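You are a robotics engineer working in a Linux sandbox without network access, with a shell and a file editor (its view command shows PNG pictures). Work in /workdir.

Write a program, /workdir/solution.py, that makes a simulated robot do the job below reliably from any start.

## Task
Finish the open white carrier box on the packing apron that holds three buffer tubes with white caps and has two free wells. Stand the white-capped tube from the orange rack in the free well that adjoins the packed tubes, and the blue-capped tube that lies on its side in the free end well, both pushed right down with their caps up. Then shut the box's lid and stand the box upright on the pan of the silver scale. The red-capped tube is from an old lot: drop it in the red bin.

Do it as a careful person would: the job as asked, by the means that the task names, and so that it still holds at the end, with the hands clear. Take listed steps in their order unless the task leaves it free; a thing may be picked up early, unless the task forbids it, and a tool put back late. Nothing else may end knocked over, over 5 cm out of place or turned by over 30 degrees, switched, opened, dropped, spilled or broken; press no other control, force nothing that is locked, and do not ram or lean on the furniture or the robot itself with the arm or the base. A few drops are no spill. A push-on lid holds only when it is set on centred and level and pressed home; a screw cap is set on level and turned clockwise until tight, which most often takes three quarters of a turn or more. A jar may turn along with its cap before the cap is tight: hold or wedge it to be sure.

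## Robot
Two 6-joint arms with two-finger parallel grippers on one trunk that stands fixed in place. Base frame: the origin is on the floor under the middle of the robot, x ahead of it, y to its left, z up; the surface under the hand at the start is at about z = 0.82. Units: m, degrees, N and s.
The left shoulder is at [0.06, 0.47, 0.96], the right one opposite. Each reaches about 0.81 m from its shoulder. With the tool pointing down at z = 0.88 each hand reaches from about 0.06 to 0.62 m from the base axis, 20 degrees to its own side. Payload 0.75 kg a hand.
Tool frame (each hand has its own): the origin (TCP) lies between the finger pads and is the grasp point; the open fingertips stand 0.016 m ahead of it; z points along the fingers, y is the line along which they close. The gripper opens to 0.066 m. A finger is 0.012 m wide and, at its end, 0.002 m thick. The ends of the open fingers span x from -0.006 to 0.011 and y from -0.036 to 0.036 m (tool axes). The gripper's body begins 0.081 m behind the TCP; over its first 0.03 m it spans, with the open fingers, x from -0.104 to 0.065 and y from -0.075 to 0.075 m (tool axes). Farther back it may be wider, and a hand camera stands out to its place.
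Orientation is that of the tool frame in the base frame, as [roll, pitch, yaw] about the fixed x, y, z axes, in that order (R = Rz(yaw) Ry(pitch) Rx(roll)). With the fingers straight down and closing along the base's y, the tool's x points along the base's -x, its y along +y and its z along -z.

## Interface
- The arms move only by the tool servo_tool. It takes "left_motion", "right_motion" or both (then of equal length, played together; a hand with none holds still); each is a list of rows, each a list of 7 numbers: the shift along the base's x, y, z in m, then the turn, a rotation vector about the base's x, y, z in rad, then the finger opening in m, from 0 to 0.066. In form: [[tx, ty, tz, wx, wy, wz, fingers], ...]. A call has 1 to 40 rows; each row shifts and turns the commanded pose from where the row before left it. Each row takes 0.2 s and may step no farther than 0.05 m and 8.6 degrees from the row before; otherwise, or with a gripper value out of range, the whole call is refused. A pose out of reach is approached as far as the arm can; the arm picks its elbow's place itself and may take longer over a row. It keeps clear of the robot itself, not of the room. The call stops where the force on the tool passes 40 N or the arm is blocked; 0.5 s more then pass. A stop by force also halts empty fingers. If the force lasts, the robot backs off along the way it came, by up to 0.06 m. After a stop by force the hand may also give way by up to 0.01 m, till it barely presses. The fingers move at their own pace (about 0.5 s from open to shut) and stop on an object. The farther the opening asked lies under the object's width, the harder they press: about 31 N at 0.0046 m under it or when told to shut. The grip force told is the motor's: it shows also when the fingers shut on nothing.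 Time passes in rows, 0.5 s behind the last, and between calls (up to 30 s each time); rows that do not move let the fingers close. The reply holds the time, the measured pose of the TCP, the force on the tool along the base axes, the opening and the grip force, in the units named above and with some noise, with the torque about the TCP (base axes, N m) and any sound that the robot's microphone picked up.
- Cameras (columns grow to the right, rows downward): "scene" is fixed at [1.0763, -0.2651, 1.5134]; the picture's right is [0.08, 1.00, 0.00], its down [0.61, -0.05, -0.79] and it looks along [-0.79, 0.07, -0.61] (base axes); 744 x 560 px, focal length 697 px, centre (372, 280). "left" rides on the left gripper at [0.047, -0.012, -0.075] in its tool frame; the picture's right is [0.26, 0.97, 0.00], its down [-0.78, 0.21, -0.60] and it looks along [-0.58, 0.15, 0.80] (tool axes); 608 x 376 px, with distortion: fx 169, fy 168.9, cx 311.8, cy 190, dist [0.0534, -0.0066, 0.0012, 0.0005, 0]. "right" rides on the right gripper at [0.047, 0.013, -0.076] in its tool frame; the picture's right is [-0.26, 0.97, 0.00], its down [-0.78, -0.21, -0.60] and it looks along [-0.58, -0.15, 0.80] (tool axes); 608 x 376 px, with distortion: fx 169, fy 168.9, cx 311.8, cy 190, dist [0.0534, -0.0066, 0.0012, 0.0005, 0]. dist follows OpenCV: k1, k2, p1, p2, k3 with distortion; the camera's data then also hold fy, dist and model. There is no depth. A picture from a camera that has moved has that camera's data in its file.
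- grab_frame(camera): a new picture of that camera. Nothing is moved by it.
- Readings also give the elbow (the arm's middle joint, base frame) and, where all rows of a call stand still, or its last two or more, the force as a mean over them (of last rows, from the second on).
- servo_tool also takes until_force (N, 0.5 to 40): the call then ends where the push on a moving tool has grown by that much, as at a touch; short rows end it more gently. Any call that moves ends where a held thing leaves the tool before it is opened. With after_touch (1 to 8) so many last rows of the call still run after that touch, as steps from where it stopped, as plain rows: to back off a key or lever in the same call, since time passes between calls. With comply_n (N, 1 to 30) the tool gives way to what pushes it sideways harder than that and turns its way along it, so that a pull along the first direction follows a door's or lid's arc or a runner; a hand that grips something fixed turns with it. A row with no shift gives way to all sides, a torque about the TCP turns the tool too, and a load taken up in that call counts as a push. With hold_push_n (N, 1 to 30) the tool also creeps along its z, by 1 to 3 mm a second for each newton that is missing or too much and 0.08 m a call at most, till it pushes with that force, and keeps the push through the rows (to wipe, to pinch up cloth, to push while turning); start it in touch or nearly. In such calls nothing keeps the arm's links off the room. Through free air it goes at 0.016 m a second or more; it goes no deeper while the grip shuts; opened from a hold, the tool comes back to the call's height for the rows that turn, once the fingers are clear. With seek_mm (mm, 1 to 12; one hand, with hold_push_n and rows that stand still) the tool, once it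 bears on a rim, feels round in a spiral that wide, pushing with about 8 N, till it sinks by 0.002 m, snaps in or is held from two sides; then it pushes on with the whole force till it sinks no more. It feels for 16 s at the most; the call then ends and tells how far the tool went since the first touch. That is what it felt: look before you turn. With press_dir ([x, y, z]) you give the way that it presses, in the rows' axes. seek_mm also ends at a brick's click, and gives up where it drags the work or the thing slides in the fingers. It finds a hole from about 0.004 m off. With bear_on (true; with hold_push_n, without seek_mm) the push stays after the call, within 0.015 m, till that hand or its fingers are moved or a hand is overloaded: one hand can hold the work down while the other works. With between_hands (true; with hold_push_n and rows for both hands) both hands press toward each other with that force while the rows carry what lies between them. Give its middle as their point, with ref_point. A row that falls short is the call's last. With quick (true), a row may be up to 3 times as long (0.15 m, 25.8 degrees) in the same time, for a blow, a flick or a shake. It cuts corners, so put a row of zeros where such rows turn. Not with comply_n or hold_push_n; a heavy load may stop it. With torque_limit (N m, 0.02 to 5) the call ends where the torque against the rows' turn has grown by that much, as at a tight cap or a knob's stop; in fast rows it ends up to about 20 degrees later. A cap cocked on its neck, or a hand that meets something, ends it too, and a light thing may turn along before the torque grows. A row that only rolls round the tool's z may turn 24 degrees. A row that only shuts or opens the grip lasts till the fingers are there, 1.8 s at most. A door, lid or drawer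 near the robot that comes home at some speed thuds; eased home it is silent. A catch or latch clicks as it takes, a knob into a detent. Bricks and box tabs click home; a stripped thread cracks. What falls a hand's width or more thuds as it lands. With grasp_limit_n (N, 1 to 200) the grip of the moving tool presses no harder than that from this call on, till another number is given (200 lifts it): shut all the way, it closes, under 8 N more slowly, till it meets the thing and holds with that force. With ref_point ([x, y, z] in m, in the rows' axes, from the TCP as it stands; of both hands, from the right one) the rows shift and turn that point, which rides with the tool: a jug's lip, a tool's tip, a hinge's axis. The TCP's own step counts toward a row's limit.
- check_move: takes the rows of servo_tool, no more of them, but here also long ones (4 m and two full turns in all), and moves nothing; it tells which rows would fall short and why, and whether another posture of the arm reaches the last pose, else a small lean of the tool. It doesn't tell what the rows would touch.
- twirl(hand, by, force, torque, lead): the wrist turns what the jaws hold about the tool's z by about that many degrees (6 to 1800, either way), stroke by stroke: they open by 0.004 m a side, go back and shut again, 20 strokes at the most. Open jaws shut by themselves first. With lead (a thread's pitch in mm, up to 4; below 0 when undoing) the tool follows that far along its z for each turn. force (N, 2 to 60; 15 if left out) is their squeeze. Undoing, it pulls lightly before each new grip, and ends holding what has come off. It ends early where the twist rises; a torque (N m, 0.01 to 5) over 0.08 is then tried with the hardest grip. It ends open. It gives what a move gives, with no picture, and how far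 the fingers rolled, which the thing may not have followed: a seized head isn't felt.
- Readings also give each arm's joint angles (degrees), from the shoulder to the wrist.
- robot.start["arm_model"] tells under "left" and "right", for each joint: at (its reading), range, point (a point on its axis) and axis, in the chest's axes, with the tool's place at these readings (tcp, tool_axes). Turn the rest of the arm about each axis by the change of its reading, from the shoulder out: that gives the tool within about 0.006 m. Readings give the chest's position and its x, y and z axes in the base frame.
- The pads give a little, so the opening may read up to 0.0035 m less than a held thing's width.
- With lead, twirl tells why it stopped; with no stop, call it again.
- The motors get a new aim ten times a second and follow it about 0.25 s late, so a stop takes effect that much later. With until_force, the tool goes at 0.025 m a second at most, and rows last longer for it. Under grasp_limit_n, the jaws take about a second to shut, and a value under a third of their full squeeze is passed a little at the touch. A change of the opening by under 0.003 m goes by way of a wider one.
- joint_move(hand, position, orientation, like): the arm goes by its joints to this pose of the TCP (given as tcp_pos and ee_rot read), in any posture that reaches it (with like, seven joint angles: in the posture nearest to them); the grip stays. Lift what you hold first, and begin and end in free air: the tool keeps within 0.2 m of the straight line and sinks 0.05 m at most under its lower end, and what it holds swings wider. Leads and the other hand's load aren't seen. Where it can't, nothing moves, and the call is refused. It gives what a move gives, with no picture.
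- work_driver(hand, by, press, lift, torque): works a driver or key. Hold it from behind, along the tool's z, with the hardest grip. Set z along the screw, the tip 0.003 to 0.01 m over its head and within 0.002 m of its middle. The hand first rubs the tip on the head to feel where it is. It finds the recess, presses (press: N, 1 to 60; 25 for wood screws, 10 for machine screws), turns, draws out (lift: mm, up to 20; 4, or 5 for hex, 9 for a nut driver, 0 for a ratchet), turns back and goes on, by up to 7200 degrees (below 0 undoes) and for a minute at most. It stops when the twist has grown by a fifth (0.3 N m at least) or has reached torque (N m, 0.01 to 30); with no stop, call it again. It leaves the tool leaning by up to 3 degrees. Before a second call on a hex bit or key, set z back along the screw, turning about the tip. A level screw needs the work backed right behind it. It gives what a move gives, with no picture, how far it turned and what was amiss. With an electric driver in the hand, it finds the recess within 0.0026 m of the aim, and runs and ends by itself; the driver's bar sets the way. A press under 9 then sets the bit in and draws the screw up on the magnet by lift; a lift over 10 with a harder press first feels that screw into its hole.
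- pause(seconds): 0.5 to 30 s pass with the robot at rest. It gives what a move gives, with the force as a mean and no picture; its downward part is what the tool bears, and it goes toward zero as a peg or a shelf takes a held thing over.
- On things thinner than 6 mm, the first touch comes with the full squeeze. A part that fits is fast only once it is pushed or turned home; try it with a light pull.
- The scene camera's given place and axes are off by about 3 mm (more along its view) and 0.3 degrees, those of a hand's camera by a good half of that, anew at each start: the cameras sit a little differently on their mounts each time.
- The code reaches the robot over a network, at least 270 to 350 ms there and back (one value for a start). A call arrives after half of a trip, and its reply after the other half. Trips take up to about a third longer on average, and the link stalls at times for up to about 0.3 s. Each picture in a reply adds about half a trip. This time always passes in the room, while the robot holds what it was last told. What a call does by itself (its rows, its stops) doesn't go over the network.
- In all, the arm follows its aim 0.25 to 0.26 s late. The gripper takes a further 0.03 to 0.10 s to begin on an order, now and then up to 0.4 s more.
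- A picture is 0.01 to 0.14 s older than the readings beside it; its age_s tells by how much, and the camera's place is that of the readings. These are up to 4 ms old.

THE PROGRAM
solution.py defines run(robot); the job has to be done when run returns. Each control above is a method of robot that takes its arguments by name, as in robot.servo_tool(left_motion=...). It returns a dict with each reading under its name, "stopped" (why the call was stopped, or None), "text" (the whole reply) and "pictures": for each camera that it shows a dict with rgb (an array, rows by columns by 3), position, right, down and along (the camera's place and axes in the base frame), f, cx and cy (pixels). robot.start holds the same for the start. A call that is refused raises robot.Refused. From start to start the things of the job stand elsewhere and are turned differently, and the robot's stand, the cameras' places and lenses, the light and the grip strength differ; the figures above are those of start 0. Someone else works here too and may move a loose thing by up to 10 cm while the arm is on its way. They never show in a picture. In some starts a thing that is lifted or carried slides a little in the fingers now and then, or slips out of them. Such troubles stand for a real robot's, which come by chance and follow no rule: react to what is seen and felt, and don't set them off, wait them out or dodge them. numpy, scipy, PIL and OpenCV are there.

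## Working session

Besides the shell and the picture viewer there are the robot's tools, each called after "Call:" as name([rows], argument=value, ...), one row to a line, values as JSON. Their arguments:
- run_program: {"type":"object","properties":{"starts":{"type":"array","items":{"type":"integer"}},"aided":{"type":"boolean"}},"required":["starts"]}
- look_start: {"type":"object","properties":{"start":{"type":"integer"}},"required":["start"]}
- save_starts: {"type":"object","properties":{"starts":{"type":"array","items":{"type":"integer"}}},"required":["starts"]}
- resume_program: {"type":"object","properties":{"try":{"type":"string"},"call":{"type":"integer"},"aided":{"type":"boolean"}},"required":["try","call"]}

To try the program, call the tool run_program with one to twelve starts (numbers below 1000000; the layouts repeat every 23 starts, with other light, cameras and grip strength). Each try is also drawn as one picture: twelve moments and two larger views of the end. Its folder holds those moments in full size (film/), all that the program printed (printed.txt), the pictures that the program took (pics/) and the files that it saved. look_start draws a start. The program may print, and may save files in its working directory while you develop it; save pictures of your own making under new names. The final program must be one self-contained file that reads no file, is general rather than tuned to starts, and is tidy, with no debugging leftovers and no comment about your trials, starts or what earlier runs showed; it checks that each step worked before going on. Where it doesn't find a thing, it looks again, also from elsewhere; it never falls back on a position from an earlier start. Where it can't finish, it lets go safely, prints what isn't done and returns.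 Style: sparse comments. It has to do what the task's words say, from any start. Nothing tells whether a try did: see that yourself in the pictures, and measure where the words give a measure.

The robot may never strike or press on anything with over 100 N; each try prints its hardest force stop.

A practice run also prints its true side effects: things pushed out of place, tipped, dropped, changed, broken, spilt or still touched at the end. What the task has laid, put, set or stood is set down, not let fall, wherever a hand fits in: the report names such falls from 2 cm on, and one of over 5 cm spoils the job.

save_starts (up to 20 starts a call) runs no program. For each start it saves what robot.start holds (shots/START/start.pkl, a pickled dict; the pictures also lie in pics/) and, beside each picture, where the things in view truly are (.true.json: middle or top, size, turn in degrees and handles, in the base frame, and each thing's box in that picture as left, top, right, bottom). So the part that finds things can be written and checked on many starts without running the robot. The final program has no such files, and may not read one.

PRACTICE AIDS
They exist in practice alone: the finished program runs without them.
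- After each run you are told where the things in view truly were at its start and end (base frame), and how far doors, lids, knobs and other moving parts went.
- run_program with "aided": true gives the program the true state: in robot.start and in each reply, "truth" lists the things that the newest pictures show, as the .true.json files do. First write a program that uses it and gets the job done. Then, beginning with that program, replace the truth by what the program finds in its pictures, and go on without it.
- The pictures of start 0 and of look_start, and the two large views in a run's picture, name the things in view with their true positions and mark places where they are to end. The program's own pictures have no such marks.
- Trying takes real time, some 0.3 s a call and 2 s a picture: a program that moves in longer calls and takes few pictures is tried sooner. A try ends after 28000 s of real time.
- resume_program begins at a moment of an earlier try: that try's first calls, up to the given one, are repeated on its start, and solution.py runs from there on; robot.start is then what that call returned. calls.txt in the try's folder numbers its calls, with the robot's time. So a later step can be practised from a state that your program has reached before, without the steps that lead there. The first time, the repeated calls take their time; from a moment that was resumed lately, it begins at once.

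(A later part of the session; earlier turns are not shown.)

View /workdir/v/a.png

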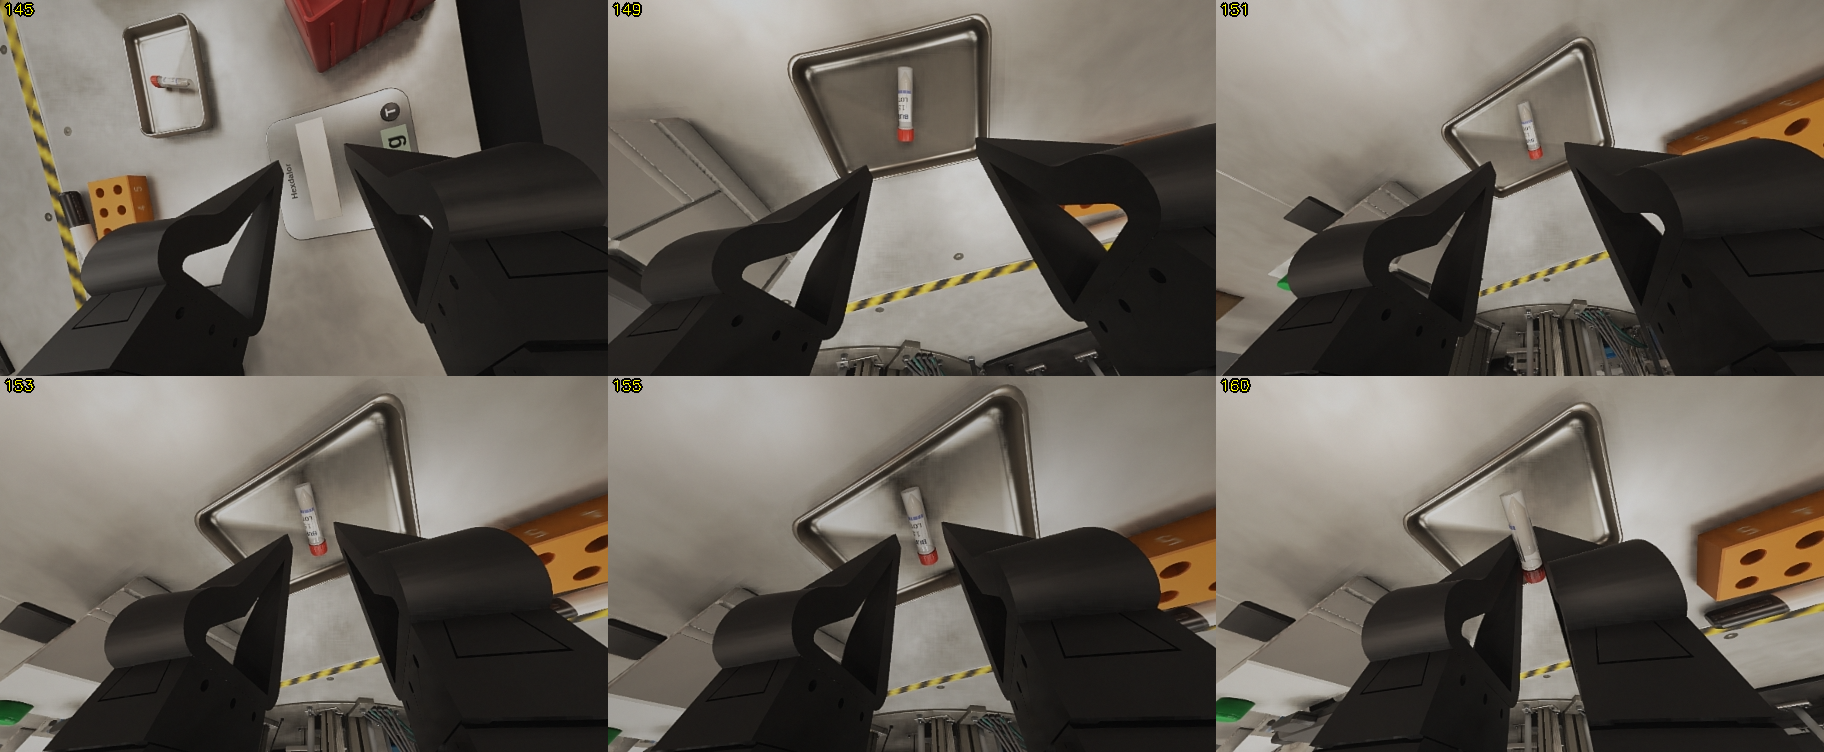

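View /workdir/runs/063_start531/film.png

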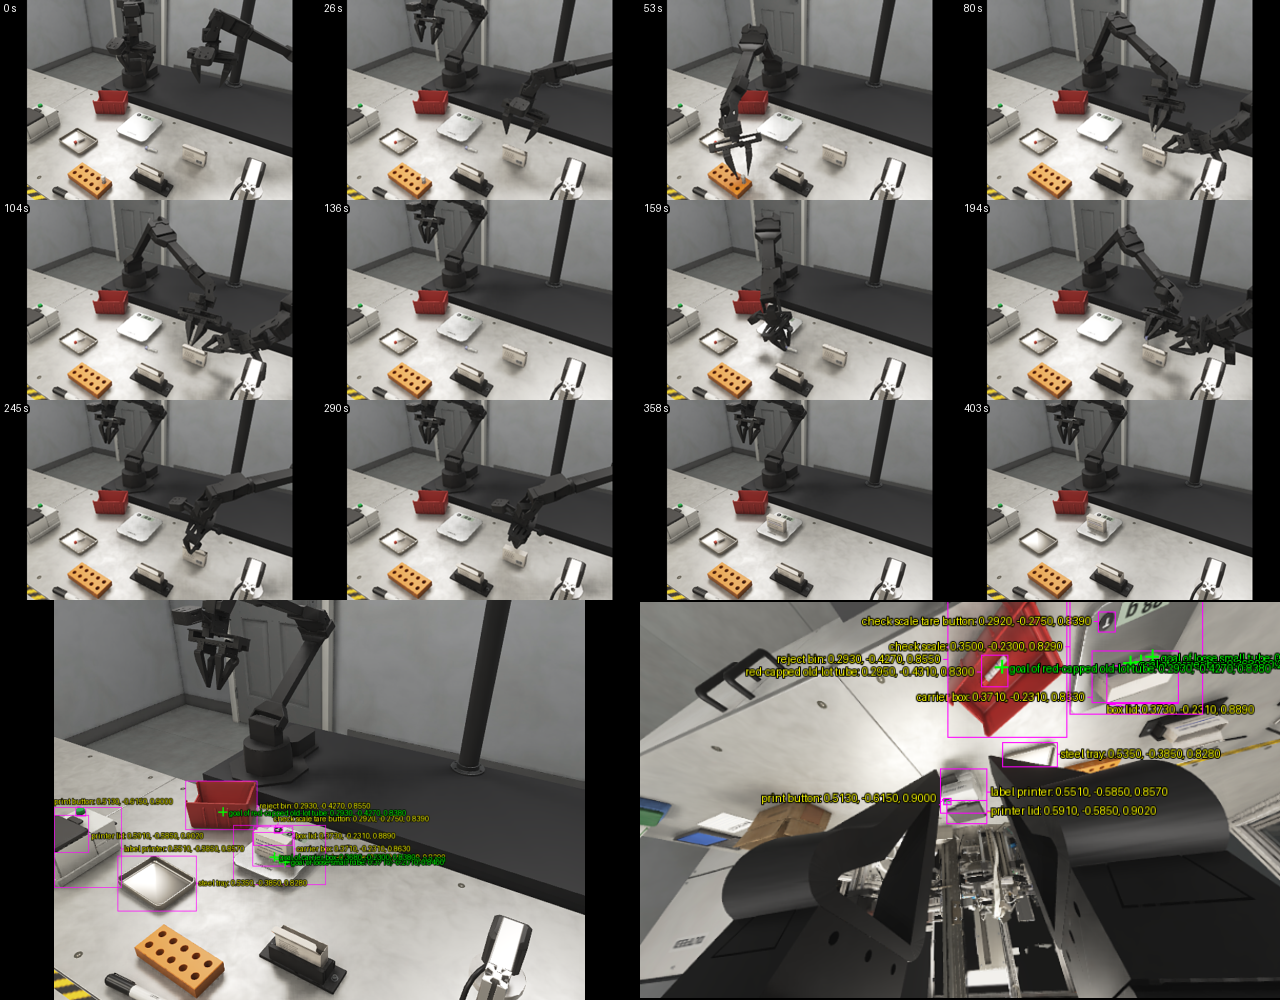

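```bash
cd /workdir; cat tools/final.py; python tools/final.py; cp solution.py v/sol_064.py; rm -rf v/parts_064; cp -r parts v/parts_064; wc solution.py; python -m pyflakes solution.py 2>&1 | head; grep -n "note(\|TRACE\|HUNT\|PLAN(\|open(\|import \|print(" solution.py; awk 'length>120' solution.py | wc -l; sed -n 1,60p solution.py; cat parts/d_world.py
```

```text
"""Builds the program without development hooks."""
import glob,re,sys,ast
src=''.join(open(f).read() for f in sorted(glob.glob('/workdir/parts/*.py')))
src=re.sub(r'(?m)^ *(note|TRACE|MISS|PLAN|STOP|ROUTE|HUNT|FOLDING)\(.*\n','',src)
src=src.replace('RECORD(robot)','robot').replace(', goal, swing, dip, roll, far))',', goal))')
ast.parse(src)
assert not re.search(r'\b(note|TRACE|MISS|PLAN|STOP|ROUTE|HUNT|FOLDING|RECORD|TRUTH|STATE|fmt)\b',src)
open(sys.argv[1] if len(sys.argv)>1 else '/workdir/solution.py','w').write(src)
print(len(src.splitlines()),'lines; longest',max(map(len,src.splitlines())))
1936 lines; longest 119
 1936 11828 94896 solution.py
python3.13: No module named pyflakes
2:from collections import namedtuple
3:from contextlib import suppress
4:from itertools import product
6:import cv2
7:import numpy as np
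8:from scipy.spatial import cKDTree
9:from scipy.spatial.transform import Rotation
1932:            print(f"Not done ({trouble}): {', '.join(step[0] for step in steps)}.")
0
"""Packs two tubes into a carrier box, shuts it, stands it on the scale and bins the old tube."""
from collections import namedtuple
from contextlib import suppress
from itertools import product

import cv2
import numpy as np
from scipy.spatial import cKDTree
from scipy.spatial.transform import Rotation

MM = 0.001
X, Y, Z = np.eye(3)


class Failed(Exception):
    """A step could not be done."""


class Unreachable(Failed):
    """No arm has a good way to a place."""


class Missing(Failed):
    """A thing was looked for everywhere in vain."""


class Lost(Failed):
    """A thing is not where it was thought to be."""

    def __init__(self, name):
        super().__init__(f"the {name} is not where it was")
        self.name = name


# ---------------------------------------------------------------- geometry

def unit(v):
    v = np.asarray(v, float)
    return v / np.maximum(np.linalg.norm(v, axis=-1, keepdims=True), 1e-12)


def norm(v):
    return float(np.linalg.norm(v))


def turn(w):
    return cv2.Rodrigues(np.asarray(w, float))[0]


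def about(axis, degrees):
    return turn(unit(axis) * np.radians(degrees))


def rotvec(R):
    return Rotation.from_matrix(R).as_rotvec()


def angle(a, b):
    return float(np.degrees(np.arccos(np.clip(unit(a) @ unit(b), -1, 1))))



# ---------------------------------------------------------------- where everything is

SLACK = np.radians([0.08, 0.12, 0.12, 0.4, 0.35, 0.3])


class World:
    """A Kalman filter over a tree of frames: the things, the cameras and the errors in the arms' readings."""

    def __init__(self):
        self.value, self.parent, self.arms, self.stale, self.cov = {}, {}, {}, set(), np.zeros((0, 0))

    def slot(self, name):
        first = 6 * list(self.value).index(name)
        return slice(first, first + 6)

    def put(self, name, value, cov, parent=None):
        if name not in self.value:
            self.cov = np.pad(self.cov, (0, 6))
        self.value[name], self.parent[name] = value, parent
        self.stale.discard(name)
        own = self.slot(name)
        self.cov[own, :] = self.cov[:, own] = 0
        self.cov[own, own] = cov

    def saved(self):
        return dict(self.value), self.cov.copy()

    def restore(self, saved):
        self.value, self.cov = dict(saved[0]), saved[1].copy()

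    def forget(self, name):
        self.stale.add(name)

    def knows(self, name):
        return name is None or (name in self.value and name not in self.stale and self.knows(self.parent[name]))

    def add_arm(self, arm):
        self.arms[arm.side] = arm
        for part, size in (("zero", np.radians([1.2, 1, 1, 3, 2.5, 3])), ("slack", SLACK),
                           ("sag", np.radians([0.01, 1.5, 1.5, 4, 4, 0.01]))):
            self.put((arm.side, part), np.zeros(6), np.diag(size ** 2))
        self.put(arm.side, Pose(), spread(0.001, 0.2))

    def loosen(self, side, turned):
        own, kept = self.slot((side, "slack")), np.exp(-np.abs(turned) / 0.25)
        self.value[side, "slack"] *= kept
        self.cov[own, :] *= kept[:, None]
        self.cov[:, own] *= kept
        self.cov[own, own] += np.diag((1 - kept ** 2) * SLACK ** 2)

    def blur(self, name, cov):
        self.cov[self.slot(name), self.slot(name)] += cov

    def offsets(self, side, q):
        lever = self.arms[side].chain.jacobian(q)[2]
        return self.value[side, "zero"] + self.value[side, "slack"] + self.value[side, "sag"] * lever

    def place(self, name):
        """A frame's pose, and how it depends on the states."""
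        H = np.zeros((6, len(self.cov)))
        if name is None:
            return Pose(), H
        if name in self.arms:
            chain, q = self.arms[name].chain, self.arms[name].q
            base, J = chain.forward(q + self.offsets(name, q)), chain.jacobian(q)
            motion = np.vstack([base.R.T @ J[:3], base.R.T @ J[3:]])
            for part, lever in (("zero", 1), ("slack", 1), ("sag", J[2])):
                H[:, self.slot((name, part))] = motion * lever
        else:
            base, H = self.place(self.parent[name])
        pose = base @ self.value[name]
        H = carrier(base, pose) @ H
        H[:, self.slot(name)] += np.eye(6)
        return pose, H

    def pose(self, name):
        return self.place(name)[0]

    def between(self, name, other):
        """A frame's pose in another one, and how it depends on the states."""
        (pose, H), (base, G) = self.place(name), self.place(other)
        return base.inv @ pose, H - carrier(base, pose) @ G

    def doubt(self, name, other=None):
        H = self.between(name, other)[1]
        return H @ self.cov @ H.T

    def attach(self, name, parent, cov):
        """Lets a frame ride on another one from now on."""
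        (pose, H), own = self.between(name, parent), self.slot(name)
        change = np.eye(len(self.cov))
        change[own] = H
        self.value[name], self.parent[name], self.cov = pose, parent, change @ self.cov @ change.T
        self.blur(name, cov)

    def revise(self, H, before, shift, after):
        """Takes in that H times the states, known with covariance `before`, is off by `shift`."""
        gain = self.cov @ H.T @ np.linalg.inv(before)
        self.cov = self.cov - gain @ (before - after) @ gain.T
        self.cov = (self.cov + self.cov.T) / 2
        for name, d in zip(list(self.value), (gain @ shift).reshape(-1, 6)):
            value = self.value[name]
            self.value[name] = value.nudged(d) if isinstance(value, Pose) else value + d
```

Call:
run_program(starts=[176,177,178,179,180,182,183,184,185,186,187,388])

```text
start 176: the program ran to its end; ended at 425 s after 187 calls; force stops 0; side effects: none; picture: runs/064_start176/film.png
truly, at the start (base frame, m): packed small tube middle [0.636, -0.062, 0.846], turned -90.0 degrees; fourth well of the carrier box in dial pocket 3 top [0.4, 0.115, 0.822], turned -90.0 degrees; loose small tube middle [0.433, -0.023, 0.826], turned 0.0 degrees; last well of the carrier box in dial pocket 3 top [0.4, 0.1, 0.822], turned -90.0 degrees; box lid middle [0.417, 0.13, 0.883], turned to 120.0 degrees (shut 0.0, open 115.0); carrier box middle [0.4, 0.13, 0.845], turned -90.0 degrees; check scale pan top [0.368, -0.13, 0.838], turned -90.0 degrees; red-capped old-lot tube middle [0.53, -0.281, 0.83], turned -101.0 degrees; reject bin middle [0.336, -0.335, 0.855], turned -155.0 degrees; check scale tare button middle [0.292, -0.175, 0.839], slid to -0.0 (shut 0.0, open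 0.002); check scale middle [0.35, -0.13, 0.829], turned -90.0 degrees; packed small tube middle [0.4, 0.13, 0.845], turned -16.0 degrees; packed small tube middle [0.4, 0.145, 0.845], turned -53.0 degrees; packed small tube middle [0.4, 0.16, 0.845], turned -90.0 degrees; steel tray middle [0.535, -0.285, 0.828], turned -95.0 degrees; box lid middle [0.567, 0.05, 0.889], turned to 120.0 degrees (shut 0.0, open 115.0)
truly, at the end (base frame, m): fourth well of the carrier box in dial pocket 3 top [0.37, -0.144, 0.84], turned -81.0 degrees; last well of the carrier box in dial pocket 3 top [0.373, -0.159, 0.84], turned -81.0 degrees; box lid middle [0.366, -0.13, 0.889], turned to -0.0 degrees (shut 0.0, open 115.0); carrier box middle [0.368, -0.129, 0.863], turned -81.0 degrees; check scale pan top [0.368, -0.13, 0.838], turned -90.0 degrees; red-capped old-lot tube middle [0.347, -0.326, 0.83], turned -154.0 degrees; reject bin middle [0.336, -0.335, 0.855], turned -155.0 degrees; print button middle [0.513, -0.515, 0.9], slid to -0.0 (shut 0.0, open 0.004); check button middle [0.546, 0.448, 0.895], slid to -0.0 (shut 0.0, open 0.004); emergency stop button middle [0.55, 0.641, 0.916], slid to 0.0 (shut 0.0, open 0.007); check scale tare button middle [0.292, -0.175, 0.839], slid to -0.0 (shut 0.0, open 0.002); printer lid middle [0.591, -0.485, 0.902], turned to -0.0 degrees (shut 0.0, open 105.0); label printer middle [0.551, -0.485, 0.857], turned -90.0 degrees
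truly, parts that move: box lid turns from 0 (shut) to 115 (open) degrees: 120 at the start, 120 to 120 on the way, 120 at the end; check scale tare button slides from 0 (shut) to 2 (open) mm: -0 at the start, -0 to -0 on the way, -0 at the end; box lid turns from 0 (shut) to 115 (open) degrees: 120 at the start, 120 to 120 on the way, 120 at the end; box lid turns from 0 (shut) to 115 (open) degrees: 120 at the start, -0 to 120.1 on the way, -0 at the end; check button slides from 0 (shut) to 4 (open) mm: -0 at the start, -0 to -0 on the way, -0 at the end; reset button slides from 0 (shut) to 4 (open) mm: -0 at the start, -0 to -0 on the way, -0 at the end; emergency stop button slides from 0 (shut) to 7 (open) mm: 0 at the start, 0 to 0 on the way, 0 at the end; printer lid turns from 0 (shut) to 105 (open) degrees: -0 at the start, -0 to -0 on the way, -0 at the end

start 177: the program ran to its end; ended at 488 s after 207 calls; force stops 0; side effects: none; picture: runs/064_start177/film.png
truly, at the start (base frame, m): packed small tube middle [0.636, -0.062, 0.846], turned -90.0 degrees; fourth well of the carrier box in dial pocket 3 top [0.4, 0.115, 0.822], turned -90.0 degrees; loose small tube middle [0.433, -0.023, 0.826], turned 0.0 degrees; last well of the carrier box in dial pocket 3 top [0.4, 0.1, 0.822], turned -90.0 degrees; box lid middle [0.417, 0.13, 0.883], turned to 120.0 degrees (shut 0.0, open 115.0); carrier box middle [0.4, 0.13, 0.845], turned -90.0 degrees; check scale pan top [0.368, -0.13, 0.838], turned -90.0 degrees; red-capped old-lot tube middle [0.53, -0.281, 0.83], turned -101.0 degrees; reject bin middle [0.336, -0.302, 0.855], turned -151.0 degrees; packed small tube middle [0.4, 0.13, 0.845], turned -16.0 degrees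; packed small tube middle [0.4, 0.145, 0.845], turned -53.0 degrees; packed small tube middle [0.4, 0.16, 0.845], turned -90.0 degrees; shipping carton left flap middle [0.462, -0.919, 0.904], turned to 7.0 degrees (shut -90.0, open 60.0); print button middle [0.513, -0.515, 0.9], slid to -0.0 (shut 0.0, open 0.004); shipping carton front flap middle [0.414, -0.997, 0.909], turned to 6.0 degrees (shut -90.0, open 60.0); label printer plug middle [0.602, -0.678, 0.872], turned -90.0 degrees
truly, at the end (base frame, m): fourth well of the carrier box in dial pocket 3 top [0.373, -0.148, 0.84], turned -80.0 degrees; last well of the carrier box in dial pocket 3 top [0.376, -0.163, 0.84], turned -80.0 degrees; box lid middle [0.368, -0.133, 0.889], turned to -0.0 degrees (shut 0.0, open 115.0); carrier box middle [0.37, -0.133, 0.863], turned -80.0 degrees; check scale pan top [0.368, -0.13, 0.838], turned -90.0 degrees; red-capped old-lot tube middle [0.308, -0.307, 0.83], turned -159.0 degrees; reject bin middle [0.336, -0.302, 0.855], turned -151.0 degrees; print button middle [0.513, -0.515, 0.9], slid to -0.0 (shut 0.0, open 0.004); index button middle [0.546, 0.513, 0.895], slid to -0.0 (shut 0.0, open 0.004); check button middle [0.546, 0.448, 0.895], slid to -0.0 (shut 0.0, open 0.004); emergency stop button middle [0.55, 0.641, 0.916], slid to 0.0 (shut 0.0, open 0.007); check scale tare button middle [0.292, -0.175, 0.839], slid to -0.0 (shut 0.0, open 0.002); printer lid middle [0.591, -0.485, 0.902], turned to -0.0 degrees (shut 0.0, open 105.0); label printer middle [0.551, -0.485, 0.857], turned -90.0 degrees
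truly, parts that move: box lid turns from 0 (shut) to 115 (open) degrees: 120 at the start, -0 to 120.1 on the way, -0 at the end; shipping carton left flap turns from -90 (shut) to 60 (open) degrees: 7 at the start, 7 to 7 on the way, 7 at the end; print button slides from 0 (shut) to 4 (open) mm: -0 at the start, -0 to -0 on the way, -0 at the end; shipping carton front flap turns from -90 (shut) to 60 (open) degrees: 6 at the start, 6 to 6 on the way, 6 at the end; shipping carton back flap turns from -90 (shut) to 60 (open) degrees: 4 at the start, 4 to 4 on the way, 4 at the end; printer lid turns from 0 (shut) to 105 (open) degrees: -0 at the start, -0 to -0 on the way, -0 at the end; check scale tare button slides from 0 (shut) to 2 (open) mm: -0 at the start, -0 to -0 on the way, -0 at the end; index button slides from 0 (shut) to 4 (open) mm: -0 at the start, -0 to -0 on the way, -0 at the end

start 178: the program ran to its end; ended at 428 s after 180 calls; force stops 0; side effects: none; picture: runs/064_start178/film.png
truly, at the start (base frame, m): packed small tube middle [0.636, -0.112, 0.846], turned -90.0 degrees; fourth well of the carrier box in dial pocket 3 top [0.4, 0.065, 0.822], turned -90.0 degrees; loose small tube middle [0.433, -0.073, 0.826], turned 0.0 degrees; last well of the carrier box in dial pocket 3 top [0.4, 0.05, 0.822], turned -90.0 degrees; box lid middle [0.417, 0.08, 0.883], turned to 120.0 degrees (shut 0.0, open 115.0); carrier box middle [0.4, 0.08, 0.845], turned -90.0 degrees; check scale pan top [0.368, -0.18, 0.838], turned -90.0 degrees; red-capped old-lot tube middle [0.53, -0.331, 0.83], turned -101.0 degrees; reject bin middle [0.39, -0.412, 0.855], turned 176.0 degrees; check scale tare button middle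 [0.292, -0.225, 0.839], slid to -0.0 (shut 0.0, open 0.002); check scale middle [0.35, -0.18, 0.829], turned -90.0 degrees; packed small tube middle [0.4, 0.08, 0.845], turned -16.0 degrees; packed small tube middle [0.4, 0.095, 0.845], turned -53.0 degrees; packed small tube middle [0.4, 0.11, 0.845], turned -90.0 degrees; box lid middle [0.567, 0.0, 0.889], turned to 120.0 degrees (shut 0.0, open 115.0); carrier box middle [0.55, 0.0, 0.851], turned -90.0 degrees
truly, at the end (base frame, m): fourth well of the carrier box in dial pocket 3 top [0.368, -0.195, 0.84], turned -91.0 degrees; last well of the carrier box in dial pocket 3 top [0.368, -0.21, 0.84], turned -91.0 degrees; box lid middle [0.366, -0.18, 0.889], turned to -0.0 degrees (shut 0.0, open 115.0); carrier box middle [0.369, -0.18, 0.863], turned -91.0 degrees; check scale pan top [0.368, -0.18, 0.838], turned -90.0 degrees; red-capped old-lot tube middle [0.4, -0.399, 0.83], turned 178.0 degrees; reject bin middle [0.39, -0.412, 0.855], turned 176.0 degrees; print button middle [0.513, -0.565, 0.9], slid to -0.0 (shut 0.0, open 0.004); check scale tare button middle [0.292, -0.225, 0.839], slid to -0.0 (shut 0.0, open 0.002); index button middle [0.546, 0.463, 0.895], slid to -0.0 (shut 0.0, open 0.004); reset button middle [0.546, 0.527, 0.895], slid to -0.0 (shut 0.0, open 0.004); emergency stop button middle [0.55, 0.591, 0.916], slid to 0.0 (shut 0.0, open 0.007); check button middle [0.546, 0.398, 0.895], slid to -0.0 (shut 0.0, open 0.004); printer lid middle [0.591, -0.535, 0.902], turned to -0.0 degrees (shut 0.0, open 105.0); label printer middle [0.551, -0.535, 0.857], turned -90.0 degrees; check scale middle [0.35, -0.18, 0.829], turned -90.0 degrees
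truly, parts that move: box lid turns from 0 (shut) to 115 (open) degrees: 120 at the start, 120 to 120 on the way, 120 at the end; check scale tare button slides from 0 (shut) to 2 (open) mm: -0 at the start, -0 to -0 on the way, -0 at the end; box lid turns from 0 (shut) to 115 (open) degrees: 120 at the start, 120 to 120 on the way, 120 at the end; print button slides from 0 (shut) to 4 (open) mm: -0 at the start, -0 to -0 on the way, -0 at the end; check button slides from 0 (shut) to 4 (open) mm: -0 at the start, -0 to -0 on the way, -0 at the end; index button slides from 0 (shut) to 4 (open) mm: -0 at the start, -0 to -0 on the way, -0 at the end; top drawer slides from 0 (shut) to 340 (open) mm: 0 at the start, 0 to 0 on the way, 0 at the end; box lid turns from 0 (shut) to 115 (open) degrees: 120 at the start, -0 to 120.1 on the way, -0 at the end

start 179: the program ran to its end; ended at 434 s after 180 calls; force stops 0; side effects: none; picture: runs/064_start179/film.png
truly, at the start (base frame, m): packed small tube middle [0.636, -0.062, 0.846], turned -90.0 degrees; fourth well of the carrier box in dial pocket 3 top [0.4, 0.115, 0.822], turned -90.0 degrees; loose small tube middle [0.433, -0.023, 0.826], turned 0.0 degrees; last well of the carrier box in dial pocket 3 top [0.4, 0.1, 0.822], turned -90.0 degrees; box lid middle [0.417, 0.13, 0.883], turned to 120.0 degrees (shut 0.0, open 115.0); carrier box middle [0.4, 0.13, 0.845], turned -90.0 degrees; check scale pan top [0.368, -0.13, 0.838], turned -90.0 degrees; red-capped old-lot tube middle [0.53, -0.281, 0.83], turned -101.0 degrees; reject bin middle [0.366, -0.355, 0.855], turned 143.0 degrees; check scale tare button middle [0.292, -0.175, 0.839], slid to -0.0 (shut 0.0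, open 0.002); check scale middle [0.35, -0.13, 0.829], turned -90.0 degrees; packed small tube middle [0.4, 0.13, 0.845], turned -16.0 degrees; packed small tube middle [0.4, 0.145, 0.845], turned -53.0 degrees; packed small tube middle [0.4, 0.16, 0.845], turned -90.0 degrees; steel tray middle [0.535, -0.285, 0.828], turned -95.0 degrees; box lid middle [0.567, 0.05, 0.889], turned to 120.0 degrees (shut 0.0, open 115.0)
truly, at the end (base frame, m): fourth well of the carrier box in dial pocket 3 top [0.372, -0.146, 0.84], turned -80.0 degrees; last well of the carrier box in dial pocket 3 top [0.375, -0.16, 0.84], turned -80.0 degrees; box lid middle [0.367, -0.131, 0.889], turned to -0.0 degrees (shut 0.0, open 115.0); carrier box middle [0.369, -0.131, 0.863], turned -80.0 degrees; check scale pan top [0.368, -0.13, 0.838], turned -90.0 degrees; red-capped old-lot tube middle [0.36, -0.359, 0.83], turned 86.0 degrees; reject bin middle [0.366, -0.355, 0.855], turned 143.0 degrees; print button middle [0.513, -0.515, 0.9], slid to -0.0 (shut 0.0, open 0.004); index button middle [0.546, 0.513, 0.895], slid to -0.0 (shut 0.0, open 0.004); check button middle [0.546, 0.448, 0.895], slid to -0.0 (shut 0.0, open 0.004); reset button middle [0.546, 0.577, 0.895], slid to -0.0 (shut 0.0, open 0.004); check scale tare button middle [0.292, -0.175, 0.839], slid to -0.0 (shut 0.0, open 0.002); emergency stop button middle [0.55, 0.641, 0.916], slid to 0.0 (shut 0.0, open 0.007); label printer middle [0.551, -0.485, 0.857], turned -90.0 degrees; printer lid middle [0.591, -0.485, 0.902], turned to -0.0 degrees (shut 0.0, open 105.0)
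truly, parts that move: box lid turns from 0 (shut) to 115 (open) degrees: 120 at the start, 120 to 120 on the way, 120 at the end; check scale tare button slides from 0 (shut) to 2 (open) mm: -0 at the start, -0 to -0 on the way, -0 at the end; box lid turns from 0 (shut) to 115 (open) degrees: 120 at the start, 120 to 120 on the way, 120 at the end; print button slides from 0 (shut) to 4 (open) mm: -0 at the start, -0 to -0 on the way, -0 at the end; top drawer slides from 0 (shut) to 340 (open) mm: 0 at the start, 0 to 0 on the way, 0 at the end; box lid turns from 0 (shut) to 115 (open) degrees: 120 at the start, -0 to 120.1 on the way, -0 at the end; index button slides from 0 (shut) to 4 (open) mm: -0 at the start, -0 to -0 on the way, -0 at the end; check button slides from 0 (shut) to 4 (open) mm: -0 at the start, -0 to -0 on the way, -0 at the end

start 180: the program ran to its end; ended at 399 s after 171 calls; force stops 0; side effects: none; picture: runs/064_start180/film.png
truly, at the start (base frame, m): packed small tube middle [0.636, -0.112, 0.846], turned -90.0 degrees; fourth well of the carrier box in dial pocket 3 top [0.4, 0.065, 0.822], turned -90.0 degrees; loose small tube middle [0.433, -0.073, 0.826], turned 0.0 degrees; last well of the carrier box in dial pocket 3 top [0.4, 0.05, 0.822], turned -90.0 degrees; box lid middle [0.417, 0.08, 0.883], turned to 120.0 degrees (shut 0.0, open 115.0); carrier box middle [0.4, 0.08, 0.845], turned -90.0 degrees; check scale pan top [0.368, -0.18, 0.838], turned -90.0 degrees; red-capped old-lot tube middle [0.53, -0.331, 0.83], turned -101.0 degrees; reject bin middle [0.346, -0.411, 0.855], turned -79.0 degrees; check scale tare button middle [0.292, -0.225, 0.839], slid to -0.0 (shut 0.0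, open 0.002); check scale middle [0.35, -0.18, 0.829], turned -90.0 degrees; packed small tube middle [0.4, 0.08, 0.845], turned -16.0 degrees; packed small tube middle [0.4, 0.095, 0.845], turned -53.0 degrees; packed small tube middle [0.4, 0.11, 0.845], turned -90.0 degrees; box lid middle [0.567, 0.0, 0.889], turned to 120.0 degrees (shut 0.0, open 115.0); carrier box middle [0.55, 0.0, 0.851], turned -90.0 degrees
truly, at the end (base frame, m): fourth well of the carrier box in dial pocket 3 top [0.368, -0.165, 0.84], turned 89.0 degrees; last well of the carrier box in dial pocket 3 top [0.369, -0.15, 0.84], turned 89.0 degrees; box lid middle [0.37, -0.18, 0.889], turned to -0.0 degrees (shut 0.0, open 115.0); carrier box middle [0.368, -0.18, 0.863], turned 89.0 degrees; check scale pan top [0.368, -0.18, 0.838], turned -90.0 degrees; red-capped old-lot tube middle [0.346, -0.415, 0.83], turned 99.0 degrees; reject bin middle [0.346, -0.411, 0.855], turned -79.0 degrees; print button middle [0.513, -0.565, 0.9], slid to -0.0 (shut 0.0, open 0.004); check scale tare button middle [0.292, -0.225, 0.839], slid to -0.0 (shut 0.0, open 0.002); printer lid middle [0.591, -0.535, 0.902], turned to -0.0 degrees (shut 0.0, open 105.0); label printer middle [0.551, -0.535, 0.857], turned -90.0 degrees; check scale middle [0.35, -0.18, 0.829], turned -90.0 degrees
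truly, parts that move: box lid turns from 0 (shut) to 115 (open) degrees: 120 at the start, 120 to 120 on the way, 120 at the end; check scale tare button slides from 0 (shut) to 2 (open) mm: -0 at the start, -0 to -0 on the way, -0 at the end; box lid turns from 0 (shut) to 115 (open) degrees: 120 at the start, 120 to 120 on the way, 120 at the end; top drawer slides from 0 (shut) to 340 (open) mm: 0 at the start, 0 to 0 on the way, 0 at the end; print button slides from 0 (shut) to 4 (open) mm: -0 at the start, -0 to -0 on the way, -0 at the end; check button slides from 0 (shut) to 4 (open) mm: -0 at the start, -0 to -0 on the way, -0 at the end; box lid turns from 0 (shut) to 115 (open) degrees: 120 at the start, -0 to 120.1 on the way, -0 at the end; printer lid turns from 0 (shut) to 105 (open) degrees: -0 at the start, -0 to -0 on the way, -0 at the end

start 182: the program ran to its end; ended at 417 s after 189 calls; force stops 0; side effects: none; picture: runs/064_start182/film.png
truly, at the start (base frame, m): packed small tube middle [0.636, -0.062, 0.846], turned -90.0 degrees; fourth well of the carrier box in dial pocket 3 top [0.4, 0.115, 0.822], turned -90.0 degrees; loose small tube middle [0.433, -0.023, 0.826], turned 0.0 degrees; last well of the carrier box in dial pocket 3 top [0.4, 0.1, 0.822], turned -90.0 degrees; box lid middle [0.417, 0.13, 0.883], turned to 120.0 degrees (shut 0.0, open 115.0); carrier box middle [0.4, 0.13, 0.845], turned -90.0 degrees; check scale pan top [0.368, -0.13, 0.838], turned -90.0 degrees; red-capped old-lot tube middle [0.53, -0.281, 0.83], turned -101.0 degrees; reject bin middle [0.325, -0.33, 0.855], turned 140.0 degrees; packed small tube middle [0.4, 0.16, 0.845], turned -90.0 degrees; packed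 small tube middle [0.4, 0.145, 0.845], turned -53.0 degrees; packed small tube middle [0.4, 0.13, 0.845], turned -16.0 degrees; shipping carton left flap middle [0.462, -0.919, 0.904], turned to 7.0 degrees (shut -90.0, open 60.0); shipping carton front flap middle [0.414, -0.997, 0.909], turned to 6.0 degrees (shut -90.0, open 60.0); label printer plug middle [0.602, -0.678, 0.872], turned -90.0 degrees; box lid middle [0.567, 0.05, 0.889], turned to 120.0 degrees (shut 0.0, open 115.0)
truly, at the end (base frame, m): fourth well of the carrier box in dial pocket 3 top [0.369, -0.146, 0.84], turned -82.0 degrees; last well of the carrier box in dial pocket 3 top [0.371, -0.161, 0.84], turned -82.0 degrees; box lid middle [0.365, -0.131, 0.889], turned to -0.0 degrees (shut 0.0, open 115.0); carrier box middle [0.367, -0.131, 0.863], turned -82.0 degrees; check scale pan top [0.368, -0.13, 0.838], turned -90.0 degrees; red-capped old-lot tube middle [0.323, -0.335, 0.83], turned -34.0 degrees; reject bin middle [0.325, -0.33, 0.855], turned 140.0 degrees; print button middle [0.513, -0.515, 0.9], slid to -0.0 (shut 0.0, open 0.004); index button middle [0.546, 0.513, 0.895], slid to -0.0 (shut 0.0, open 0.004); check button middle [0.546, 0.448, 0.895], slid to -0.0 (shut 0.0, open 0.004); reset button middle [0.546, 0.577, 0.895], slid to -0.0 (shut 0.0, open 0.004); emergency stop button middle [0.55, 0.641, 0.916], slid to 0.0 (shut 0.0, open 0.007); check scale tare button middle [0.292, -0.175, 0.839], slid to -0.0 (shut 0.0, open 0.002); printer lid middle [0.591, -0.485, 0.902], turned to -0.0 degrees (shut 0.0, open 105.0); label printer middle [0.551, -0.485, 0.857], turned -90.0 degrees
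truly, parts that move: box lid turns from 0 (shut) to 115 (open) degrees: 120 at the start, 120 to 120.1 on the way, 120.1 at the end; shipping carton left flap turns from -90 (shut) to 60 (open) degrees: 7 at the start, 7 to 7 on the way, 7 at the end; shipping carton front flap turns from -90 (shut) to 60 (open) degrees: 6 at the start, 6 to 6 on the way, 6 at the end; box lid turns from 0 (shut) to 115 (open) degrees: 120 at the start, 120 to 120 on the way, 120 at the end; check scale tare button slides from 0 (shut) to 2 (open) mm: -0 at the start, -0 to -0 on the way, -0 at the end; check button slides from 0 (shut) to 4 (open) mm: -0 at the start, -0 to -0 on the way, -0 at the end; top drawer slides from 0 (shut) to 340 (open) mm: 0 at the start, 0 to 0 on the way, 0 at the end; box lid turns from 0 (shut) to 115 (open) degrees: 120 at the start, -0 to 120.1 on the way, -0 at the end

start 183: the program ran to its end; ended at 405 s after 172 calls; force stops 0; side effects: none; picture: runs/064_start183/film.png
truly, at the start (base frame, m): packed small tube middle [0.636, -0.112, 0.846], turned -90.0 degrees; fourth well of the carrier box in dial pocket 3 top [0.4, 0.065, 0.822], turned -90.0 degrees; loose small tube middle [0.433, -0.073, 0.826], turned 0.0 degrees; last well of the carrier box in dial pocket 3 top [0.4, 0.05, 0.822], turned -90.0 degrees; box lid middle [0.417, 0.08, 0.883], turned to 120.0 degrees (shut 0.0, open 115.0); carrier box middle [0.4, 0.08, 0.845], turned -90.0 degrees; check scale pan top [0.368, -0.18, 0.838], turned -90.0 degrees; red-capped old-lot tube middle [0.53, -0.331, 0.83], turned -101.0 degrees; reject bin middle [0.275, -0.407, 0.855], turned -114.0 degrees; check scale tare button middle [0.292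, -0.225, 0.839], slid to -0.0 (shut 0.0, open 0.002); check scale middle [0.35, -0.18, 0.829], turned -90.0 degrees; packed small tube middle [0.4, 0.08, 0.845], turned -16.0 degrees; packed small tube middle [0.4, 0.095, 0.845], turned -53.0 degrees; packed small tube middle [0.4, 0.11, 0.845], turned -90.0 degrees; box lid middle [0.567, 0.0, 0.889], turned to 120.0 degrees (shut 0.0, open 115.0); carrier box middle [0.55, 0.0, 0.851], turned -90.0 degrees
truly, at the end (base frame, m): fourth well of the carrier box in dial pocket 3 top [0.368, -0.165, 0.84], turned 89.0 degrees; last well of the carrier box in dial pocket 3 top [0.368, -0.15, 0.84], turned 89.0 degrees; box lid middle [0.37, -0.18, 0.889], turned to -0.0 degrees (shut 0.0, open 115.0); carrier box middle [0.368, -0.18, 0.863], turned 89.0 degrees; check scale pan top [0.368, -0.18, 0.838], turned -90.0 degrees; red-capped old-lot tube middle [0.274, -0.408, 0.83], turned -111.0 degrees; reject bin middle [0.275, -0.407, 0.855], turned -114.0 degrees; print button middle [0.513, -0.565, 0.9], slid to -0.0 (shut 0.0, open 0.004); check scale tare button middle [0.292, -0.225, 0.839], slid to -0.0 (shut 0.0, open 0.002); emergency stop button middle [0.55, 0.591, 0.916], slid to 0.0 (shut 0.0, open 0.007); printer lid middle [0.591, -0.535, 0.902], turned to -0.0 degrees (shut 0.0, open 105.0); label printer middle [0.551, -0.535, 0.857], turned -90.0 degrees; check scale middle [0.35, -0.18, 0.829], turned -90.0 degrees
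truly, parts that move: box lid turns from 0 (shut) to 115 (open) degrees: 120 at the start, 120 to 120 on the way, 120 at the end; check scale tare button slides from 0 (shut) to 2 (open) mm: -0 at the start, -0 to -0 on the way, -0 at the end; box lid turns from 0 (shut) to 115 (open) degrees: 120 at the start, 120 to 120 on the way, 120 at the end; index button slides from 0 (shut) to 4 (open) mm: -0 at the start, -0 to -0 on the way, -0 at the end; top drawer slides from 0 (shut) to 340 (open) mm: 0 at the start, 0 to 0 on the way, 0 at the end; check button slides from 0 (shut) to 4 (open) mm: -0 at the start, -0 to -0 on the way, -0 at the end; box lid turns from 0 (shut) to 115 (open) degrees: 120 at the start, -0 to 120 on the way, -0 at the end; reset button slides from 0 (shut) to 4 (open) mm: -0 at the start, -0 to -0 on the way, -0 at the end

start 184: the program ran to its end; ended at 409 s after 179 calls; force stops 0; side effects: none; picture: runs/064_start184/film.png
truly, at the start (base frame, m): packed small tube middle [0.636, -0.112, 0.846], turned -90.0 degrees; fourth well of the carrier box in dial pocket 3 top [0.4, 0.065, 0.822], turned -90.0 degrees; loose small tube middle [0.433, -0.073, 0.826], turned 0.0 degrees; last well of the carrier box in dial pocket 3 top [0.4, 0.05, 0.822], turned -90.0 degrees; box lid middle [0.417, 0.08, 0.883], turned to 120.0 degrees (shut 0.0, open 115.0); carrier box middle [0.4, 0.08, 0.845], turned -90.0 degrees; check scale pan top [0.368, -0.18, 0.838], turned -90.0 degrees; red-capped old-lot tube middle [0.53, -0.331, 0.83], turned -101.0 degrees; reject bin middle [0.351, -0.458, 0.855], turned 18.0 degrees; check scale tare button middle [0.292, -0.225, 0.839], slid to -0.0 (shut 0.0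, open 0.002); check scale middle [0.35, -0.18, 0.829], turned -90.0 degrees; packed small tube middle [0.4, 0.08, 0.845], turned -16.0 degrees; packed small tube middle [0.4, 0.095, 0.845], turned -53.0 degrees; packed small tube middle [0.4, 0.11, 0.845], turned -90.0 degrees; box lid middle [0.567, 0.0, 0.889], turned to 120.0 degrees (shut 0.0, open 115.0); carrier box middle [0.55, 0.0, 0.851], turned -90.0 degrees
truly, at the end (base frame, m): fourth well of the carrier box in dial pocket 3 top [0.368, -0.164, 0.84], turned 90.0 degrees; last well of the carrier box in dial pocket 3 top [0.368, -0.149, 0.84], turned 90.0 degrees; box lid middle [0.37, -0.179, 0.889], turned to -0.0 degrees (shut 0.0, open 115.0); carrier box middle [0.368, -0.179, 0.863], turned 90.0 degrees; check scale pan top [0.368, -0.18, 0.838], turned -90.0 degrees; red-capped old-lot tube middle [0.348, -0.456, 0.83], turned -162.0 degrees; reject bin middle [0.351, -0.458, 0.855], turned 18.0 degrees; print button middle [0.513, -0.565, 0.9], slid to -0.0 (shut 0.0, open 0.004); check scale tare button middle [0.292, -0.225, 0.839], slid to -0.0 (shut 0.0, open 0.002); reset button middle [0.546, 0.527, 0.895], slid to -0.0 (shut 0.0, open 0.004); emergency stop button middle [0.55, 0.591, 0.916], slid to 0.0 (shut 0.0, open 0.007); printer lid middle [0.591, -0.535, 0.902], turned to -0.0 degrees (shut 0.0, open 105.0); label printer middle [0.551, -0.535, 0.857], turned -90.0 degrees; check scale middle [0.35, -0.18, 0.829], turned -90.0 degrees
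truly, parts that move: box lid turns from 0 (shut) to 115 (open) degrees: 120 at the start, 120 to 120 on the way, 120 at the end; check scale tare button slides from 0 (shut) to 2 (open) mm: -0 at the start, -0 to -0 on the way, -0 at the end; box lid turns from 0 (shut) to 115 (open) degrees: 120 at the start, 120 to 120 on the way, 120 at the end; top drawer slides from 0 (shut) to 340 (open) mm: 0 at the start, 0 to 0 on the way, 0 at the end; box lid turns from 0 (shut) to 115 (open) degrees: 120 at the start, -0 to 120 on the way, -0 at the end; print button slides from 0 (shut) to 4 (open) mm: -0 at the start, -0 to -0 on the way, -0 at the end; reset button slides from 0 (shut) to 4 (open) mm: -0 at the start, -0 to -0 on the way, -0 at the end; emergency stop button slides from 0 (shut) to 7 (open) mm: 0 at the start, 0 to 0 on the way, 0 at the end

start 185: the program ran to its end; ended at 420 s after 173 calls; force stops 0; side effects: none; picture: runs/064_start185/film.png
truly, at the start (base frame, m): packed small tube middle [0.636, -0.112, 0.846], turned -90.0 degrees; fourth well of the carrier box in dial pocket 3 top [0.4, 0.065, 0.822], turned -90.0 degrees; loose small tube middle [0.433, -0.073, 0.826], turned 0.0 degrees; last well of the carrier box in dial pocket 3 top [0.4, 0.05, 0.822], turned -90.0 degrees; box lid middle [0.417, 0.08, 0.883], turned to 120.0 degrees (shut 0.0, open 115.0); carrier box middle [0.4, 0.08, 0.845], turned -90.0 degrees; check scale pan top [0.368, -0.18, 0.838], turned -90.0 degrees; red-capped old-lot tube middle [0.53, -0.331, 0.83], turned -101.0 degrees; reject bin middle [0.326, -0.339, 0.855], turned 113.0 degrees; packed small tube middle [0.4, 0.08, 0.845], turned -16.0 degrees; packed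 small tube middle [0.4, 0.095, 0.845], turned -53.0 degrees; packed small tube middle [0.4, 0.11, 0.845], turned -90.0 degrees; check scale tare button middle [0.292, -0.225, 0.839], slid to -0.0 (shut 0.0, open 0.002); check scale middle [0.35, -0.18, 0.829], turned -90.0 degrees; box lid middle [0.567, 0.0, 0.889], turned to 120.0 degrees (shut 0.0, open 115.0); carrier box middle [0.55, 0.0, 0.851], turned -90.0 degrees
truly, at the end (base frame, m): fourth well of the carrier box in dial pocket 3 top [0.369, -0.165, 0.84], turned 90.0 degrees; last well of the carrier box in dial pocket 3 top [0.369, -0.15, 0.84], turned 90.0 degrees; box lid middle [0.371, -0.18, 0.889], turned to -0.0 degrees (shut 0.0, open 115.0); carrier box middle [0.369, -0.18, 0.863], turned 90.0 degrees; check scale pan top [0.368, -0.18, 0.838], turned -90.0 degrees; red-capped old-lot tube middle [0.324, -0.342, 0.83], turned -61.0 degrees; reject bin middle [0.326, -0.339, 0.855], turned 113.0 degrees; print button middle [0.513, -0.565, 0.9], slid to -0.0 (shut 0.0, open 0.004); check scale tare button middle [0.292, -0.225, 0.839], slid to -0.0 (shut 0.0, open 0.002); index button middle [0.546, 0.463, 0.895], slid to -0.0 (shut 0.0, open 0.004); reset button middle [0.546, 0.527, 0.895], slid to -0.0 (shut 0.0, open 0.004); emergency stop button middle [0.55, 0.591, 0.916], slid to 0.0 (shut 0.0, open 0.007); check button middle [0.546, 0.398, 0.895], slid to -0.0 (shut 0.0, open 0.004); label printer middle [0.551, -0.535, 0.857], turned -90.0 degrees; printer lid middle [0.591, -0.535, 0.902], turned to -0.0 degrees (shut 0.0, open 105.0); check scale middle [0.35, -0.18, 0.829], turned -90.0 degrees
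truly, parts that move: box lid turns from 0 (shut) to 115 (open) degrees: 120 at the start, 120 to 120 on the way, 120 at the end; check scale tare button slides from 0 (shut) to 2 (open) mm: -0 at the start, -0 to -0 on the way, -0 at the end; box lid turns from 0 (shut) to 115 (open) degrees: 120 at the start, 120 to 120 on the way, 120 at the end; check button slides from 0 (shut) to 4 (open) mm: -0 at the start, -0 to -0 on the way, -0 at the end; index button slides from 0 (shut) to 4 (open) mm: -0 at the start, -0 to -0 on the way, -0 at the end; box lid turns from 0 (shut) to 115 (open) degrees: 120 at the start, -0 to 120.1 on the way, -0 at the end; reset button slides from 0 (shut) to 4 (open) mm: -0 at the start, -0 to -0 on the way, -0 at the end; emergency stop button slides from 0 (shut) to 7 (open) mm: 0 at the start, 0 to 0 on the way, 0 at the end

start 186: the program ran to its end; ended at 467 s after 191 calls; force stops 0; side effects: none; picture: runs/064_start186/film.png
truly, at the start (base frame, m): packed small tube middle [0.636, -0.162, 0.846], turned -90.0 degrees; fourth well of the carrier box in dial pocket 3 top [0.4, 0.015, 0.822], turned -90.0 degrees; loose small tube middle [0.433, -0.123, 0.826], turned 0.0 degrees; last well of the carrier box in dial pocket 3 top [0.4, 0.0, 0.822], turned -90.0 degrees; box lid middle [0.417, 0.03, 0.883], turned to 120.0 degrees (shut 0.0, open 115.0); carrier box middle [0.4, 0.03, 0.845], turned -90.0 degrees; check scale pan top [0.368, -0.23, 0.838], turned -90.0 degrees; red-capped old-lot tube middle [0.53, -0.381, 0.83], turned -101.0 degrees; reject bin middle [0.293, -0.427, 0.855], turned 27.0 degrees; packed small tube middle [0.4, 0.03, 0.845], turned -16.0 degrees; packed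 small tube middle [0.4, 0.045, 0.845], turned -53.0 degrees; packed small tube middle [0.4, 0.06, 0.845], turned -90.0 degrees; check scale tare button middle [0.292, -0.275, 0.839], slid to -0.0 (shut 0.0, open 0.002); check scale middle [0.35, -0.23, 0.829], turned -90.0 degrees; box lid middle [0.567, -0.05, 0.889], turned to 120.0 degrees (shut 0.0, open 115.0); carrier box middle [0.55, -0.05, 0.851], turned -90.0 degrees
truly, at the end (base frame, m): fourth well of the carrier box in dial pocket 3 top [0.37, -0.218, 0.84], turned 90.0 degrees; last well of the carrier box in dial pocket 3 top [0.37, -0.203, 0.84], turned 90.0 degrees; box lid middle [0.372, -0.233, 0.889], turned to -0.0 degrees (shut 0.0, open 115.0); carrier box middle [0.37, -0.233, 0.863], turned 90.0 degrees; check scale pan top [0.368, -0.23, 0.838], turned -90.0 degrees; red-capped old-lot tube middle [0.292, -0.425, 0.83], turned -145.0 degrees; reject bin middle [0.293, -0.427, 0.855], turned 27.0 degrees; check scale tare button middle [0.292, -0.275, 0.839], slid to -0.0 (shut 0.0, open 0.002); print button middle [0.513, -0.615, 0.9], slid to -0.0 (shut 0.0, open 0.004); emergency stop button middle [0.55, 0.541, 0.916], slid to 0.0 (shut 0.0, open 0.007); reset button middle [0.546, 0.477, 0.895], slid to -0.0 (shut 0.0, open 0.004); check scale middle [0.35, -0.23, 0.829], turned -90.0 degrees; index button middle [0.546, 0.413, 0.895], slid to -0.0 (shut 0.0, open 0.004); check button middle [0.546, 0.348, 0.895], slid to -0.0 (shut 0.0, open 0.004); printer lid middle [0.591, -0.585, 0.902], turned to -0.0 degrees (shut 0.0, open 105.0); label printer middle [0.551, -0.585, 0.857], turned -90.0 degrees
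truly, parts that move: box lid turns from 0 (shut) to 115 (open) degrees: 120 at the start, 120 to 120 on the way, 120 at the end; check scale tare button slides from 0 (shut) to 2 (open) mm: -0 at the start, -0 to -0 on the way, -0 at the end; box lid turns from 0 (shut) to 115 (open) degrees: 120 at the start, 120 to 120 on the way, 120 at the end; box lid turns from 0 (shut) to 115 (open) degrees: 120 at the start, -0 to 120.1 on the way, -0 at the end; emergency stop button slides from 0 (shut) to 7 (open) mm: 0 at the start, 0 to 0 on the way, 0 at the end; reset button slides from 0 (shut) to 4 (open) mm: -0 at the start, -0 to -0 on the way, -0 at the end; index button slides from 0 (shut) to 4 (open) mm: -0 at the start, -0 to -0 on the way, -0 at the end; check button slides from 0 (shut) to 4 (open) mm: -0 at the start, -0 to -0 on the way, -0 at the end

start 187: the program ran to its end; ended at 430 s after 185 calls; force stops 0; side effects: none; picture: runs/064_start187/film.png
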